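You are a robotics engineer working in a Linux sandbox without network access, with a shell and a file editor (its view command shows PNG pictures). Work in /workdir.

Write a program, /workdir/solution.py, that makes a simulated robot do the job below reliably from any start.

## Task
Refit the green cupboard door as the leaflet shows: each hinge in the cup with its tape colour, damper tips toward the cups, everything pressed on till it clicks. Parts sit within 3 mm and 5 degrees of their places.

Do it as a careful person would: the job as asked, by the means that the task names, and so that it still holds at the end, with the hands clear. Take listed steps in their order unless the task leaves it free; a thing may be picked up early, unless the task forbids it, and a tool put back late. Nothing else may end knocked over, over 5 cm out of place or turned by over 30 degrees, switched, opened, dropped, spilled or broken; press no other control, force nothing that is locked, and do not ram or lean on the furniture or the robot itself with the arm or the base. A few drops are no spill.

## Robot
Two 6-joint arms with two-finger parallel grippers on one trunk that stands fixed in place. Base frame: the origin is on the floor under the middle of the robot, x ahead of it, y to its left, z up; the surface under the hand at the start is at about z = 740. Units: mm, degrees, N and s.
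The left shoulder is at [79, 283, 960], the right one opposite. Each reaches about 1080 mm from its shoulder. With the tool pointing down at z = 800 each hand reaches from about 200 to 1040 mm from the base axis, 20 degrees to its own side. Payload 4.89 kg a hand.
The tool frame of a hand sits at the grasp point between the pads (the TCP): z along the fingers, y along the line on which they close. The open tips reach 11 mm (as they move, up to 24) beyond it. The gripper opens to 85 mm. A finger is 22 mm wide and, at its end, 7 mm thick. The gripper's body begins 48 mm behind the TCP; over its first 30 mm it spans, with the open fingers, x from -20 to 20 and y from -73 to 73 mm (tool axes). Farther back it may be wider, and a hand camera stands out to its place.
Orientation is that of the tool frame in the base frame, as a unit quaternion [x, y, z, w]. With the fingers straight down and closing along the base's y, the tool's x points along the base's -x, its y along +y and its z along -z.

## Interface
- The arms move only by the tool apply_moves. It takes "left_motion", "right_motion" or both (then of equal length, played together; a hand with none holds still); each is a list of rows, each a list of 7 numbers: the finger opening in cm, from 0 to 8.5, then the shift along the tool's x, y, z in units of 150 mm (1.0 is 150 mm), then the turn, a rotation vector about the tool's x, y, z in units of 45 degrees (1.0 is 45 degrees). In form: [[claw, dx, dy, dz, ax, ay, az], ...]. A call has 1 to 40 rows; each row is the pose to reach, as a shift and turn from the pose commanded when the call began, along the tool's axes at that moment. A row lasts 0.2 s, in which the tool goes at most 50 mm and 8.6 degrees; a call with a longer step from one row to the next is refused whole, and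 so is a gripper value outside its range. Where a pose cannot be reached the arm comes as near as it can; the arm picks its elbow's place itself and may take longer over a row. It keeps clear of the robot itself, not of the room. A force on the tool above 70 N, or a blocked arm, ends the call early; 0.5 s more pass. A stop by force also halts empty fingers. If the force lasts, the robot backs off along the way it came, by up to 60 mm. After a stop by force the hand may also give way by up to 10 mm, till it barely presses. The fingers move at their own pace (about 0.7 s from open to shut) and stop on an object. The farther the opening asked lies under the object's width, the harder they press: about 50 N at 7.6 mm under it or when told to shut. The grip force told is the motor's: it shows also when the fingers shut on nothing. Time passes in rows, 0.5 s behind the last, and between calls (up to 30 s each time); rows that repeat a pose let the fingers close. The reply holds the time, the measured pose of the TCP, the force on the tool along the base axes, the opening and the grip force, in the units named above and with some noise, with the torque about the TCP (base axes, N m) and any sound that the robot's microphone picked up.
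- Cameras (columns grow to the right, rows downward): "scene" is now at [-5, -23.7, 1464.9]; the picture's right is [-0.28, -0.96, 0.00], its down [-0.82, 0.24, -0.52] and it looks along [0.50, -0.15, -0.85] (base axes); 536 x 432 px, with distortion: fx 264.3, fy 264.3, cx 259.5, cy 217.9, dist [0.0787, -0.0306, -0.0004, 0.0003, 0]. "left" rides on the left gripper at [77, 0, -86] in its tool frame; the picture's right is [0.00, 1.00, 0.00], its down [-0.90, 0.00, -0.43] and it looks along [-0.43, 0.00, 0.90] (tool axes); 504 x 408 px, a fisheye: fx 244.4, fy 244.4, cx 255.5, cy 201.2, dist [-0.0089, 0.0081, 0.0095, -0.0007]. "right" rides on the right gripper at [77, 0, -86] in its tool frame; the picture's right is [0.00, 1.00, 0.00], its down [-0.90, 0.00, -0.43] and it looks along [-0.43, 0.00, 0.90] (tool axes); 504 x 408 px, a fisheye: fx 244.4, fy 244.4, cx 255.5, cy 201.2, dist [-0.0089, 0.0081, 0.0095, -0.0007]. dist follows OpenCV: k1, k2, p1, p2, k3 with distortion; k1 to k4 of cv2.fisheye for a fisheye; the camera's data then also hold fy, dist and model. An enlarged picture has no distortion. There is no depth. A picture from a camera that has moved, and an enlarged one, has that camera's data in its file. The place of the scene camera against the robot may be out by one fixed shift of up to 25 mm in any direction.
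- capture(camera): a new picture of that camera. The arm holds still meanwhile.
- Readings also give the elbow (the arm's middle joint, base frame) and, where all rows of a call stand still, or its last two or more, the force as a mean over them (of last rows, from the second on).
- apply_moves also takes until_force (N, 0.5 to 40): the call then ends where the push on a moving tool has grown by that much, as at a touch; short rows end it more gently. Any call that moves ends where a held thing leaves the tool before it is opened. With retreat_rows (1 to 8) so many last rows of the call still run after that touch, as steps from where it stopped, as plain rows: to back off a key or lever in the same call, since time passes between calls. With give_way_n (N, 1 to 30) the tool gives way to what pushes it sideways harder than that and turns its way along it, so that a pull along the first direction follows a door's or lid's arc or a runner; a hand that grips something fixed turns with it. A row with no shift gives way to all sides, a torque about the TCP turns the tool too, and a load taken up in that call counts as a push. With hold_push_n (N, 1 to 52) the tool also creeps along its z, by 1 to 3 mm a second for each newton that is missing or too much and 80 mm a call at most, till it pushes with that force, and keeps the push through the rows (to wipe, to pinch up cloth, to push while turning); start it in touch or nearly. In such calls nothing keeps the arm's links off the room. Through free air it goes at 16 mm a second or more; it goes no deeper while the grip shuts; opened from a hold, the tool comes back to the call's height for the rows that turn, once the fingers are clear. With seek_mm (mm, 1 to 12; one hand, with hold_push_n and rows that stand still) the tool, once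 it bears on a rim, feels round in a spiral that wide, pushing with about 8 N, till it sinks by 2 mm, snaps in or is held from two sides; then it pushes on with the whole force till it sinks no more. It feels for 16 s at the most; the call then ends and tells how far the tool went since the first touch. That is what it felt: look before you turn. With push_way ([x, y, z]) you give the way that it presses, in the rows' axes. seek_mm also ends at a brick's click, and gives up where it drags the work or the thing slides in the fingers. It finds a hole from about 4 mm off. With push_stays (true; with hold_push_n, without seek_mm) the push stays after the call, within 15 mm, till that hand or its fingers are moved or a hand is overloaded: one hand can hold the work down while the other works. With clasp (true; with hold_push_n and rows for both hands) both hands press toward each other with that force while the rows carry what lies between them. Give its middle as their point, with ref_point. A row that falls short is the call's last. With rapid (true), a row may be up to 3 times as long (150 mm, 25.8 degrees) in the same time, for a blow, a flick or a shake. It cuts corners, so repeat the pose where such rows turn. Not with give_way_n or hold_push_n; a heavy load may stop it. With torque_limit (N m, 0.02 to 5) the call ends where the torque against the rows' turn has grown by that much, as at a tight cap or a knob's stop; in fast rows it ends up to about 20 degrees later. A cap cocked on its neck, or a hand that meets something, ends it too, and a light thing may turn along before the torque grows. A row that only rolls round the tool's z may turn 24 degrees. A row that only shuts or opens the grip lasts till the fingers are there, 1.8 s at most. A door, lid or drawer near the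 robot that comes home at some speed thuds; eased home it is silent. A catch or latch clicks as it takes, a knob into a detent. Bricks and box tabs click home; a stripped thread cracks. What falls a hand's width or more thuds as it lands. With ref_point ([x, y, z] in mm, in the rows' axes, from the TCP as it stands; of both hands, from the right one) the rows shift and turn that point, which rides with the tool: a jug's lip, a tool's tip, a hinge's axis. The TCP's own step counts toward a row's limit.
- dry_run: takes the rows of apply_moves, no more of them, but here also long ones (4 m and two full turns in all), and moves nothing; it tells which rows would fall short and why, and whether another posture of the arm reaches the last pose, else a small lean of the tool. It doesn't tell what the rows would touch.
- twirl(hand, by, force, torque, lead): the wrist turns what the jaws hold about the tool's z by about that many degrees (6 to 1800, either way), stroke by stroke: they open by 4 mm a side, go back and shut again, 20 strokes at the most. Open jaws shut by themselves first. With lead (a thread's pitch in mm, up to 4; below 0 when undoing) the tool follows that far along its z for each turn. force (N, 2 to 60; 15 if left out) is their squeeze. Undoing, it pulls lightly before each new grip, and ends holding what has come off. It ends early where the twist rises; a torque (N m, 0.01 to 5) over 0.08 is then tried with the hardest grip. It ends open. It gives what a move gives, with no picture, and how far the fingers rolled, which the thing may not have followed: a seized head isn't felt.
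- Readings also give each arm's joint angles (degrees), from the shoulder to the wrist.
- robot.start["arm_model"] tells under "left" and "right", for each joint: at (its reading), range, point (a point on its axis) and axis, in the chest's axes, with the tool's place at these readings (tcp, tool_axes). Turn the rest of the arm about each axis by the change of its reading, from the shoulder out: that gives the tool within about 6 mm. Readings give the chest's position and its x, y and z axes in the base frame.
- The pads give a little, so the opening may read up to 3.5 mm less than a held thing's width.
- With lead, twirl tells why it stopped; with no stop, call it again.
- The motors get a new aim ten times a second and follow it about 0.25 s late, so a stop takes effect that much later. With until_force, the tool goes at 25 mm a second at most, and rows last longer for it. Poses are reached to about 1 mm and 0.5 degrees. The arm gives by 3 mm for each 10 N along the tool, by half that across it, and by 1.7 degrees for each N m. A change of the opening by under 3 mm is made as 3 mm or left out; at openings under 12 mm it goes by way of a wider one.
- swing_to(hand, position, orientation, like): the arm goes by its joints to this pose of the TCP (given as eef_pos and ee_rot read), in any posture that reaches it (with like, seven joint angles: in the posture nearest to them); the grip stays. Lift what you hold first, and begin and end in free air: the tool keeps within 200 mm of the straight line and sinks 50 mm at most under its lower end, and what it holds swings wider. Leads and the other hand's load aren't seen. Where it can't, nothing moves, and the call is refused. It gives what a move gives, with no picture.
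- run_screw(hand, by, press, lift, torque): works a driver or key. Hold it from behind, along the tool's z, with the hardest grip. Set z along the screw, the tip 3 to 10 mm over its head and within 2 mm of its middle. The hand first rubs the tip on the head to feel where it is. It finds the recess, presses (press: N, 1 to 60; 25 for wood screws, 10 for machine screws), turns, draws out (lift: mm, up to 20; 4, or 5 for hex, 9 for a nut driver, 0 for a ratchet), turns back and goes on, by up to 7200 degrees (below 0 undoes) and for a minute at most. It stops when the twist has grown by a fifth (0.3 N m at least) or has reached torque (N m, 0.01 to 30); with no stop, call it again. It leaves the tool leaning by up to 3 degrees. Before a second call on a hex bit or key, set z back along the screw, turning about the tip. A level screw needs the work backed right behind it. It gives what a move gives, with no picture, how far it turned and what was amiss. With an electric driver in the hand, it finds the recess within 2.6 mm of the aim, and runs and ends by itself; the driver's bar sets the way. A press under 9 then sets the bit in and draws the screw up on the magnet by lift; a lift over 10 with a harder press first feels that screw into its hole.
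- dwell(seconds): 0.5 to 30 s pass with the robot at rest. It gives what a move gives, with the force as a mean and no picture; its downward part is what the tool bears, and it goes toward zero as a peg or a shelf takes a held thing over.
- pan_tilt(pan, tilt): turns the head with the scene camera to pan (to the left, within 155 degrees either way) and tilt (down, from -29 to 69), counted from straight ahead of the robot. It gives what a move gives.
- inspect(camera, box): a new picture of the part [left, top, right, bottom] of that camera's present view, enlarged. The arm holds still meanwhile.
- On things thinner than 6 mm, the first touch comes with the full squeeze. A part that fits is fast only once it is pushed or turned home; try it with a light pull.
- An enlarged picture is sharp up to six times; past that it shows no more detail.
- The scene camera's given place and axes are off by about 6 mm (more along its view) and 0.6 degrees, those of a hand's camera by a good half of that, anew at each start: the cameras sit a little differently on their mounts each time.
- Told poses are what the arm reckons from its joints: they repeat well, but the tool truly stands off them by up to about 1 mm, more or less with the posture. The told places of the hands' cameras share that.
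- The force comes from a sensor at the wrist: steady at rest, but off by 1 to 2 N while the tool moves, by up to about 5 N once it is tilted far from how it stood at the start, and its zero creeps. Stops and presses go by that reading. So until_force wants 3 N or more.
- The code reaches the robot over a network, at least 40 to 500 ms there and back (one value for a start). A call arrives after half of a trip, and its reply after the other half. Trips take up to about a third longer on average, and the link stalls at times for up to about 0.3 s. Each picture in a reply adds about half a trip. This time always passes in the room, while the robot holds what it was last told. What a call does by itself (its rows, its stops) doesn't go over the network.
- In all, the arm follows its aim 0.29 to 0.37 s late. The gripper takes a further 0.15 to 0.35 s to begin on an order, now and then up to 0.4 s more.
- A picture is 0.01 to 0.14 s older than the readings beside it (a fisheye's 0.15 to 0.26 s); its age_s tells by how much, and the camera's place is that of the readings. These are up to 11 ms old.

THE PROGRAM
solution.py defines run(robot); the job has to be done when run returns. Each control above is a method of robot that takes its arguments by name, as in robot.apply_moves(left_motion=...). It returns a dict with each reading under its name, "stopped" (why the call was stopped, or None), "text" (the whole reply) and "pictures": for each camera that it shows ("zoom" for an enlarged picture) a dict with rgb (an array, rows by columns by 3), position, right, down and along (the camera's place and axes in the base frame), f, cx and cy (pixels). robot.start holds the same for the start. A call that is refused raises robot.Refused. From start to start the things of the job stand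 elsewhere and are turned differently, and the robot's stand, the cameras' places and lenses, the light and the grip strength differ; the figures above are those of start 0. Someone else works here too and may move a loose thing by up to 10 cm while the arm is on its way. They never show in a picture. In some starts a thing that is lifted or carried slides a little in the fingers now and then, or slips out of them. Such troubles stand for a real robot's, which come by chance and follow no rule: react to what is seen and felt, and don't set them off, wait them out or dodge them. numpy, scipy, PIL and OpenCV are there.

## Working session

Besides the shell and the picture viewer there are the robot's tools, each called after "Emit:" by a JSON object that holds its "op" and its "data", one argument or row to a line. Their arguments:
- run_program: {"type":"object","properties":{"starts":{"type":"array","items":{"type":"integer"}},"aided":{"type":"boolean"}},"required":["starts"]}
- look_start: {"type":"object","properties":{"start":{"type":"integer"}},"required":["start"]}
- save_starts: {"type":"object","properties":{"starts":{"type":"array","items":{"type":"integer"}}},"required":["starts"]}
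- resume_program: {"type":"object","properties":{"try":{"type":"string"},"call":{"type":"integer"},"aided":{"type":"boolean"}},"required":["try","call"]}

Start 0 reads:
time_s: 0.0
left_eef_pos: [586.2, 356.8, 1064.2]
left_ee_rot: [0.0, 1.0, 0.0, 0.0]
left_ft_force: [0.3, 0.4, -0.3]
left_wrist_torque: [-0.05, 0.05, 0.0]
left_finger_gap: 85.3
left_grasp_force: 0.0
left_joint angles: [-7.8, 3.8, 0.0, 97.6, 101.5, 90.0, -7.8]
left_elbow: [88.9, 417.3, 1383.8]
right_eef_pos: [535.2, -167.1, 1092.3]
right_ee_rot: [0.0, 1.0, 0.0, 0.0]
right_ft_force: [0.0, 0.1, -0.1]
right_wrist_torque: [-0.02, 0.0, 0.0]
right_finger_gap: 85.3
right_grasp_force: 0.1
right_joint angles: [13.6, 4.4, 0.0, 92.9, 97.2, 90.0, 13.6]
right_elbow: [90.1, -405.9, 1383.9]
chest position: [0.1, 0.1, 960.0]
chest axes: [[1.0, 0.0, 0.0], [0.0, 1.0, 0.0], [0.0, 0.0, 1.0]]
head pan, tilt: [-16.3, 58.6]
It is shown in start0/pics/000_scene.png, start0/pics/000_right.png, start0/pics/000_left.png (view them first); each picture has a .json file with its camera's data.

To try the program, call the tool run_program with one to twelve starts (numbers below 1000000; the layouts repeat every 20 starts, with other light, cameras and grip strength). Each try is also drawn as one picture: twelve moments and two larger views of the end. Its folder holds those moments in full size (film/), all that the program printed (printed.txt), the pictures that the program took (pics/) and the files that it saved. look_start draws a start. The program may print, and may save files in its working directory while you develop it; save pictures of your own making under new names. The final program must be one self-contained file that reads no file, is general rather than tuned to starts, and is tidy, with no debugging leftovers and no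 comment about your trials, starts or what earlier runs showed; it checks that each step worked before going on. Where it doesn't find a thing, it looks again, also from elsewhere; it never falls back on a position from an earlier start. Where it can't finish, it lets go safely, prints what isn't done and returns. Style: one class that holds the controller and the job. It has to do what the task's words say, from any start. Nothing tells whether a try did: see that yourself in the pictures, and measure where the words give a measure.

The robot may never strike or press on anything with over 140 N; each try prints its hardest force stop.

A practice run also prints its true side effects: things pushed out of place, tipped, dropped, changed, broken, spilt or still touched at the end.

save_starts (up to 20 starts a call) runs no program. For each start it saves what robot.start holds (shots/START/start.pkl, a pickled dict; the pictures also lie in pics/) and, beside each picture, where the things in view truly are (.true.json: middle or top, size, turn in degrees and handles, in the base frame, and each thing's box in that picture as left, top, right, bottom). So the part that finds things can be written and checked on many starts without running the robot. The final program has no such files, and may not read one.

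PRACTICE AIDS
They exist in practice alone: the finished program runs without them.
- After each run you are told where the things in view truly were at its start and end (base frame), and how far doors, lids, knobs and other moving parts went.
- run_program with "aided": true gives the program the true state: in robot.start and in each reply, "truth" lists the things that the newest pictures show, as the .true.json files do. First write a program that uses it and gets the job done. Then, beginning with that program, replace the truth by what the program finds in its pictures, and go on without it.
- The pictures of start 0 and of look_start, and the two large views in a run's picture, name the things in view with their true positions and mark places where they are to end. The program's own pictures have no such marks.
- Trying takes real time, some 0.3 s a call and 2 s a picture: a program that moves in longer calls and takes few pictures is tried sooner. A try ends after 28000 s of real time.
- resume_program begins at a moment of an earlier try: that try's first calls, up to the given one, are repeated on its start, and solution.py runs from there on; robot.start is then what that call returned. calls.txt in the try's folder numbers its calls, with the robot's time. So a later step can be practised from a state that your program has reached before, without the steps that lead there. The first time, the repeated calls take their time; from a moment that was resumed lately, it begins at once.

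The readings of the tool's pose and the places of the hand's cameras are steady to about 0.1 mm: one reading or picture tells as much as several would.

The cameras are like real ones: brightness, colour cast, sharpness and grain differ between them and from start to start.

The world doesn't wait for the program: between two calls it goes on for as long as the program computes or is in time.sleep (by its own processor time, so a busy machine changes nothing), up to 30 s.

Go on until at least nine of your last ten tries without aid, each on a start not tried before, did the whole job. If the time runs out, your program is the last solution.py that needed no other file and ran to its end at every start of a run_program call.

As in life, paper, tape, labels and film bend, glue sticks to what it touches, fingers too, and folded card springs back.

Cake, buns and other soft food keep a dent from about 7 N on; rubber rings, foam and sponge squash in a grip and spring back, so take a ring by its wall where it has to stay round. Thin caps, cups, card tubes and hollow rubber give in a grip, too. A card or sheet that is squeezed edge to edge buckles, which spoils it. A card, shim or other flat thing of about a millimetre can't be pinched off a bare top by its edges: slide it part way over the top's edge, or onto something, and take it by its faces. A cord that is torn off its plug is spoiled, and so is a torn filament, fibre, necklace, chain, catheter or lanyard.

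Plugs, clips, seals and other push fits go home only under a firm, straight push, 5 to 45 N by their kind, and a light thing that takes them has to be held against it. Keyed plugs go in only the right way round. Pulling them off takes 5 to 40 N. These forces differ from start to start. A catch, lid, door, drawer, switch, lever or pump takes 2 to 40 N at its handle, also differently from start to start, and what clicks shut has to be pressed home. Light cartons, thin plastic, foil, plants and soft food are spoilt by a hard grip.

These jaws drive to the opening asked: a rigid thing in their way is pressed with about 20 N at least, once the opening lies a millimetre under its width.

```bash
cd /workdir; ls -laR . | head -50; for f in start0/pics/*.json; do echo $f; cat $f; echo; done; nproc; python3 -V
```

```text
.:
total 16
drwxr-xr-x  4 agent agent 4096 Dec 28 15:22 .
drwxr-xr-x 22 root  root  4096 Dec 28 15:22 ..
drwxr-xr-x  2 agent agent 4096 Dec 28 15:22 pics
drwxr-xr-x  3 agent agent 4096 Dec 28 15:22 start0

./pics:
total 8
drwxr-xr-x 2 agent agent 4096 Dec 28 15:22 .
drwxr-xr-x 4 agent agent 4096 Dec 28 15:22 ..

./start0:
total 12
drwxr-xr-x 3 agent agent 4096 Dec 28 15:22 .
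drwxr-xr-x 4 agent agent 4096 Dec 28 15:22 ..
drwxr-xr-x 2 agent agent 4096 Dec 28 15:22 pics

./start0/pics:
total 936
drwxr-xr-x 2 agent agent   4096 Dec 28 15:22 .
drwxr-xr-x 3 agent agent   4096 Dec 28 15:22 ..
-rw-r--r-- 1 agent agent    270 Jan  1  1970 000_left.json
-rw-r--r-- 1 agent agent 293908 Jan  1  1970 000_left.png
-rw-r--r-- 1 agent agent    269 Jan  1  1970 000_right.json
-rw-r--r-- 1 agent agent 288120 Jan  1  1970 000_right.png
-rw-r--r-- 1 agent agent    272 Jan  1  1970 000_scene.json
-rw-r--r-- 1 agent agent 350398 Jan  1  1970 000_scene.png
start0/pics/000_left.json
{"position": [509.0, 355.9, 1150.7], "right": [-0.0007, 1.0, 0.002], "down": [0.9027, -0.0003, 0.4303], "along": [0.4303, 0.0021, -0.9027], "f": 244.4, "cx": 255.5, "cy": 201.2, "fy": 244.4, "dist": [-0.0089, 0.0081, 0.0095, -0.0007], "model": "fisheye", "age_s": 0.202}
start0/pics/000_right.json
{"position": [458.5, -167.1, 1178.2], "right": [-0.0004, 1.0, 0.0024], "down": [0.903, -0.0006, 0.4295], "along": [0.4295, 0.0024, -0.903], "f": 244.4, "cx": 255.5, "cy": 201.2, "fy": 244.4, "dist": [-0.0089, 0.0081, 0.0095, -0.0007], "model": "fisheye", "age_s": 0.17}
start0/pics/000_scene.json
{"position": [-5.0, -23.7, 1464.9], "right": [-0.2802, -0.96, 0.0], "down": [-0.8191, 0.239, -0.5215], "along": [0.5006, -0.1461, -0.8533], "f": 264.3, "cx": 259.5, "cy": 217.9, "fy": 264.3, "dist": [0.0787, -0.0306, -0.0004, 0.0003, 0], "model": "radial", "age_s": 0.038}
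2
Python 3.13.15
```

View /workdir/start0/pics/000_scene.png

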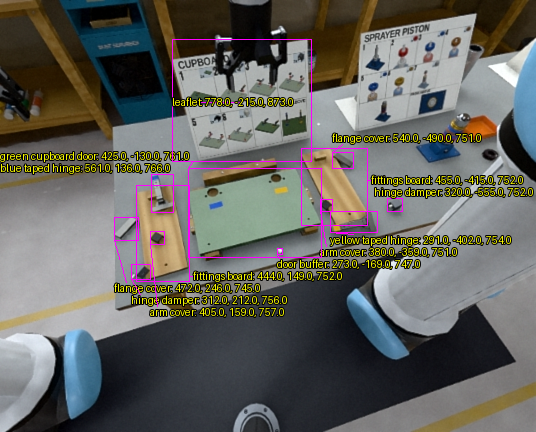

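View /workdir/start0/pics/000_right.png

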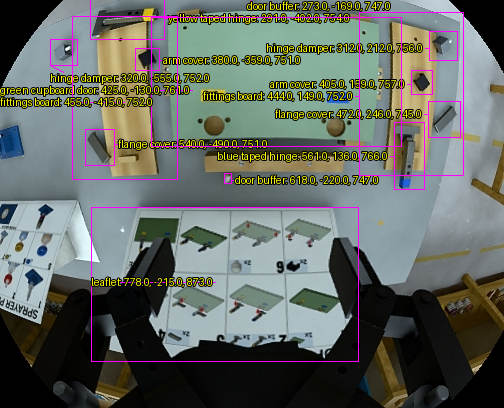

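View /workdir/start0/pics/000_left.png

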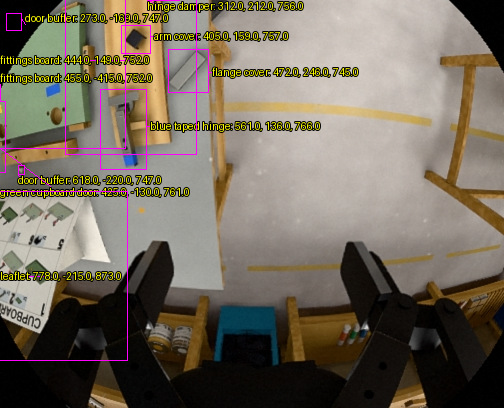

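Emit:
{"op": "save_starts", "data": {
  "starts": [0,1,2,3,4,5,6,7,8,9,10,11,12,13,14,15,16,17,18,19]
}}

```text
shots/0: start.pkl, pics/000_scene.true.json, pics/000_right.true.json, pics/000_left.true.json
shots/1: start.pkl, pics/000_scene.true.json, pics/000_right.true.json, pics/000_left.true.json
shots/2: start.pkl, pics/000_scene.true.json, pics/000_right.true.json, pics/000_left.true.json
shots/3: start.pkl, pics/000_scene.true.json, pics/000_right.true.json, pics/000_left.true.json
shots/4: start.pkl, pics/000_scene.true.json, pics/000_right.true.json, pics/000_left.true.json
shots/5: start.pkl, pics/000_scene.true.json, pics/000_right.true.json, pics/000_left.true.json
shots/6: start.pkl, pics/000_scene.true.json, pics/000_right.true.json, pics/000_left.true.json
shots/7: start.pkl, pics/000_scene.true.json, pics/000_right.true.json, pics/000_left.true.json
shots/8: start.pkl, pics/000_scene.true.json, pics/000_right.true.json, pics/000_left.true.json
shots/9: start.pkl, pics/000_scene.true.json, pics/000_right.true.json, pics/000_left.true.json
shots/10: start.pkl, pics/000_scene.true.json, pics/000_right.true.json, pics/000_left.true.json
shots/11: start.pkl, pics/000_scene.true.json, pics/000_right.true.json, pics/000_left.true.json
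shots/12: start.pkl, pics/000_scene.true.json, pics/000_right.true.json, pics/000_left.true.json
shots/13: start.pkl, pics/000_scene.true.json, pics/000_right.true.json, pics/000_left.true.json
shots/14: start.pkl, pics/000_scene.true.json, pics/000_right.true.json, pics/000_left.true.json
shots/15: start.pkl, pics/000_scene.true.json, pics/000_right.true.json, pics/000_left.true.json
shots/16: start.pkl, pics/000_scene.true.json, pics/000_right.true.json, pics/000_left.true.json
shots/17: start.pkl, pics/000_scene.true.json, pics/000_right.true.json, pics/000_left.true.json
shots/18: start.pkl, pics/000_scene.true.json, pics/000_right.true.json, pics/000_left.true.json
shots/19: start.pkl, pics/000_scene.true.json, pics/000_right.true.json, pics/000_left.true.json
```

Emit:
{"op": "look_start", "data": {
  "start": 1
}}

```text
time_s: 0.0
left_eef_pos: [581.0, 415.7, 1038.8]
left_ee_rot: [0.0, 1.0, 0.0, 0.001]
left_ft_force: [0.1, -0.1, -0.2]
left_wrist_torque: [0.01, 0.02, 0.01]
left_finger_gap: 85.1
left_grasp_force: 0.1
left_joint angles: [-14.4, 3.4, 0.0, 101.9, 105.4, 90.0, -14.4]
left_elbow: [86.0, 419.9, 1383.9]
right_eef_pos: [553.5, -87.5, 1090.7]
right_ee_rot: [0.0, 1.0, 0.001, 0.001]
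right_ft_force: [-0.1, 0.0, -0.1]
right_wrist_torque: [0.01, -0.01, 0.0]
right_finger_gap: 85.1
right_grasp_force: 0.1
right_joint angles: [20.9, 12.2, 0.0, 84.1, 96.4, 89.9, 20.9]
right_elbow: [141.0, -380.9, 1374.9]
chest position: [0.1, 0.0, 960.0]
chest axes: [[1.0, 0.0004, 0.0], [-0.0004, 1.0, 0.0], [0.0, 0.0, 1.0]]
head pan, tilt: [-13.8, 61.3]
pictures: runs/002_start1/pics/000_scene.png, runs/002_start1/pics/000_right.png, runs/002_start1/pics/000_left.png
```

```bash
cd /workdir; ls -R shots/0 runs; cat shots/0/pics/000_scene.true.json; echo; python3 -c "
import pickle
d=pickle.load(open('shots/0/start.pkl','rb'))
for k,v in d.items():
    if k=='pictures':
        for c,p in v.items(): print(c,{a:(b if a!='rgb' else b.shape) for a,b in p.items()})
    else: print(k,v)
"; pip list 2>/dev/null; free -g
```

```text
runs:
002_start1

runs/002_start1:
pics

runs/002_start1/pics:
000_left.json
000_left.png
000_right.json
000_right.png
000_scene.json
000_scene.png

shots/0:
pics
start.pkl

shots/0/pics:
000_left.json
000_left.png
000_left.true.json
000_right.json
000_right.png
000_right.true.json
000_scene.json
000_scene.png
000_scene.true.json
{"time_s": 0.0, "things": [{"name": "blue taped hinge", "centre": [561.0, 136.0, 766.0], "size": [62.0, 127.0, 32.0], "yaw": -86.0, "tilt": 0, "foot_top_z": [750.0, 783.0], "box": [151, 174, 173, 212]}, {"name": "yellow taped hinge", "centre": [291.0, -402.0, 754.0], "size": [62.0, 129.0, 32.0], "yaw": -3.0, "tilt": 23, "foot_top_z": [718.0, 790.0], "box": [330, 211, 377, 232]}, {"name": "flange cover", "centre": [472.0, 246.0, 745.0], "size": [70.0, 23.0, 11.0], "yaw": 135.0, "tilt": 0, "foot_top_z": [740.0, 751.0], "box": [114, 217, 138, 240]}, {"name": "flange cover", "centre": [540.0, -490.0, 751.0], "size": [70.0, 23.0,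 11.0], "yaw": -143.0, "tilt": 9, "foot_top_z": [740.0, 761.0], "box": [332, 152, 353, 168]}, {"name": "hinge damper", "centre": [312.0, 212.0, 756.0], "size": [25.0, 40.0, 24.0], "yaw": -137.0, "tilt": 25, "foot_top_z": [740.0, 772.0], "box": [131, 264, 150, 279]}, {"name": "hinge damper", "centre": [320.0, -555.0, 752.0], "size": [25.0, 40.0, 24.0], "yaw": -171.0, "tilt": 0, "foot_top_z": [740.0, 764.0], "box": [387, 198, 402, 211]}, {"name": "arm cover", "centre": [405.0, 159.0, 757.0], "size": [25.0, 27.0, 13.0], "yaw": 137.0, "tilt": 0, "foot_top_z": [750.0, 763.0], "box": [150, 231, 164, 244]}, {"name": "arm cover", "centre": [380.0, -359.0, 751.0], "size": [25.0, 27.0, 13.0], "yaw": 115.0, "tilt": 25, "foot_top_z": [740.0, 763.0], "box": [320, 199, 332, 211]}, {"name": "door buffer", "centre": [273.0, -169.0, 747.0], "size": [14.0, 14.0, 18.0], "yaw": 25.0, "tilt": 90, "foot_top_z": [740.0, 754.0], "box": [277, 248, 282, 254]}, {"name": "door buffer", "centre": [618.0, -220.0, 747.0], "size": [14.0, 14.0, 18.0], "yaw": -24.0, "tilt": 90, "foot_top_z": [740.0, 754.0]}, {"name": "green cupboard door", "centre": [425.0, -130.0, 761.0], "size": [360.0, 220.0, 19.0], "yaw": -90.0, "tilt": 0, "foot_top_z": [752.0, 771.0], "box": [188, 168, 321, 257]}, {"name": "leaflet", "centre": [778.0, -215.0, 873.0], "size": [420.0, 193.0, 265.0], "yaw": -90.0, "tilt": 0, "foot_top_z": [740.0, 1005.0], "box": [172, 39, 311, 161]}, {"name": "fittings board", "centre": [444.0, 149.0, 752.0], "size": [110.0, 300.0, 25.0], "yaw": -88.0, "tilt": 0, "foot_top_z": [740.0, 765.0], "box": [136, 185, 189, 281]}, {"name": "fittings board", "centre": [455.0, -415.0, 752.0], "size": [110.0, 300.0, 25.0], "yaw": -90.0, "tilt": 0, "foot_top_z": [740.0, 765.0], "box": [301, 148, 367, 225]}]}
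stopped None
text time_s: 0.0
left_eef_pos: [586.2, 356.8, 1064.2]
left_ee_rot: [0.0, 1.0, 0.0, 0.0]
left_ft_force: [0.3, 0.4, -0.3]
left_wrist_torque: [-0.05, 0.05, 0.0]
left_finger_gap: 85.3
left_grasp_force: 0.0
left_joint angles: [-7.8, 3.8, 0.0, 97.6, 101.5, 90.0, -7.8]
left_elbow: [88.9, 417.3, 1383.8]
right_eef_pos: [535.2, -167.1, 1092.3]
right_ee_rot: [0.0, 1.0, 0.0, 0.0]
right_ft_force: [0.0, 0.1, -0.1]
right_wrist_torque: [-0.02, 0.0, 0.0]
right_finger_gap: 85.3
right_grasp_force: 0.1
right_joint angles: [13.6, 4.4, 0.0, 92.9, 97.2, 90.0, 13.6]
right_elbow: [90.1, -405.9, 1383.9]
chest position: [0.1, 0.1, 960.0]
chest axes: [[1.0, 0.0, 0.0], [0.0, 1.0, 0.0], [0.0, 0.0, 1.0]]
head pan, tilt: [-16.3, 58.6]
time_s 0.0
left_eef_pos [586.2, 356.8, 1064.2]
left_ee_rot [0.0, 1.0, 0.0, 0.0]
left_ft_force [0.3, 0.4, -0.3]
left_wrist_torque [-0.05, 0.05, 0.0]
left_finger_gap 85.3
left_grasp_force 0.0
left_joint angles [-7.8, 3.8, 0.0, 97.6, 101.5, 90.0, -7.8]
left_elbow [88.9, 417.3, 1383.8]
right_eef_pos [535.2, -167.1, 1092.3]
right_ee_rot [0.0, 1.0, 0.0, 0.0]
right_ft_force [0.0, 0.1, -0.1]
right_wrist_torque [-0.02, 0.0, 0.0]
right_finger_gap 85.3
right_grasp_force 0.1
right_joint angles [13.6, 4.4, 0.0, 92.9, 97.2, 90.0, 13.6]
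right_elbow [90.1, -405.9, 1383.9]
chest position [0.1, 0.1, 960.0]
chest axes [[1.0, 0.0, 0.0], [0.0, 1.0, 0.0], [0.0, 0.0, 1.0]]
head pan, tilt [-16.3, 58.6]
scene {'position': array([  -5. ,  -23.7, 1464.9]), 'right': array([-0.2802, -0.96  ,  0.    ]), 'down': array([-0.8191,  0.239 , -0.5215]), 'along': array([ 0.5006, -0.1461, -0.8533]), 'f': 264.3, 'cx': 259.5, 'cy': 217.9, 'fy': 264.3, 'dist': array([ 0.0787, -0.0306, -0.0004,  0.0003,  0.    ]), 'model': 'radial', 'age_s': 0.038, 'rgb': (432, 536, 3)}
right {'position': array([ 458.5, -167.1, 1178.2]), 'right': array([-4.0e-04,  1.0e+00,  2.4e-03]), 'down': array([ 9.030e-01, -6.000e-04,  4.295e-01]), 'along': array([ 0.4295,  0.0024, -0.903 ]), 'f': 244.4, 'cx': 255.5, 'cy': 201.2, 'fy': 244.4, 'dist': array([-0.0089,  0.0081,  0.0095, -0.0007]), 'model': 'fisheye', 'age_s': 0.17, 'rgb': (408, 504, 3)}
left {'position': array([ 509. ,  355.9, 1150.7]), 'right': array([-7.e-04,  1.e+00,  2.e-03]), 'down': array([ 9.027e-01, -3.000e-04,  4.303e-01]), 'along': array([ 0.4303,  0.0021, -0.9027]), 'f': 244.4, 'cx': 255.5, 'cy': 201.2, 'fy': 244.4, 'dist': array([-0.0089,  0.0081,  0.0095, -0.0007]), 'model': 'fisheye', 'age_s': 0.202, 'rgb': (408, 504, 3)}
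arm_model {'left': {'at': [-7.78, 3.85, 0.01, 97.61, 101.49, 89.99, -7.78], 'range': [[-170.0, 170.0], [-95.0, 112.0], [0.0, 0.0], [2.0, 164.0], [-66.0, 273.0], [-170.0, 170.0], [-175.0, 175.0]], 'point': [[60.0, 420.0, 0.0], [78.7, 283.3, 0.0], [78.7, 283.3, 0.0], [89.2, 416.9, 424.0], [469.8, 468.9, 346.2], [487.0, 343.1, 346.2], [586.2, 356.6, 246.2]], 'axis': [[0.0, 0.0, -1.0], [-0.1354, 0.9908, 0.0], [0.0, 0.0, 0.0], [-0.1354, 0.9908, 0.0], [0.1354, -0.9908, 0.0], [0.9908, 0.1354, 0.0004], [-0.0004, 0.0001, 1.0]], 'slides': [False, False, False, False, False, False, False], 'tcp': [586.2, 356.6, 104.2], 'tool_axes': [[-1.0, 0.0, -0.0004], [0.0, 1.0, -0.0001], [0.0004, -0.0001, -1.0]]}, 'right': {'at': [13.6, 4.37, 0.0, 92.9, 97.25, 90.0, 13.62], 'range': [[-170.0, 170.0], [-95.0, 112.0], [0.0, 0.0], [2.0, 164.0], [-66.0, 273.0], [-170.0, 170.0], [-175.0, 175.0]], 'point': [[60.0, -420.0, 0.0], [27.6, -285.9, 0.0], [27.6, -285.9, 0.0], [89.8, -405.6, 423.8], [467.8, -314.1, 374.2], [437.9, -190.7, 374.2], [535.1, -167.2, 274.1]], 'axis': [[0.0, 0.0, 1.0], [-0.2351, 0.972, 0.0], [0.0, 0.0, 0.0], [-0.2351, 0.972, 0.0], [0.2351, -0.972, 0.0], [-0.972, -0.2351, 0.0003], [-0.0003, 0.0, -1.0]], 'slides': [False, False, False, False, False, False, False], 'tcp': [535.0, -167.2, 132.1], 'tool_axes': [[-1.0, 0.0003, 0.0003], [0.0003, 1.0, 0.0], [-0.0003, 0.0, -1.0]]}}
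               total        used        free      shared  buff/cache   available
Mem:               3           0           3           0           0           3
Swap:              0           0           0
```

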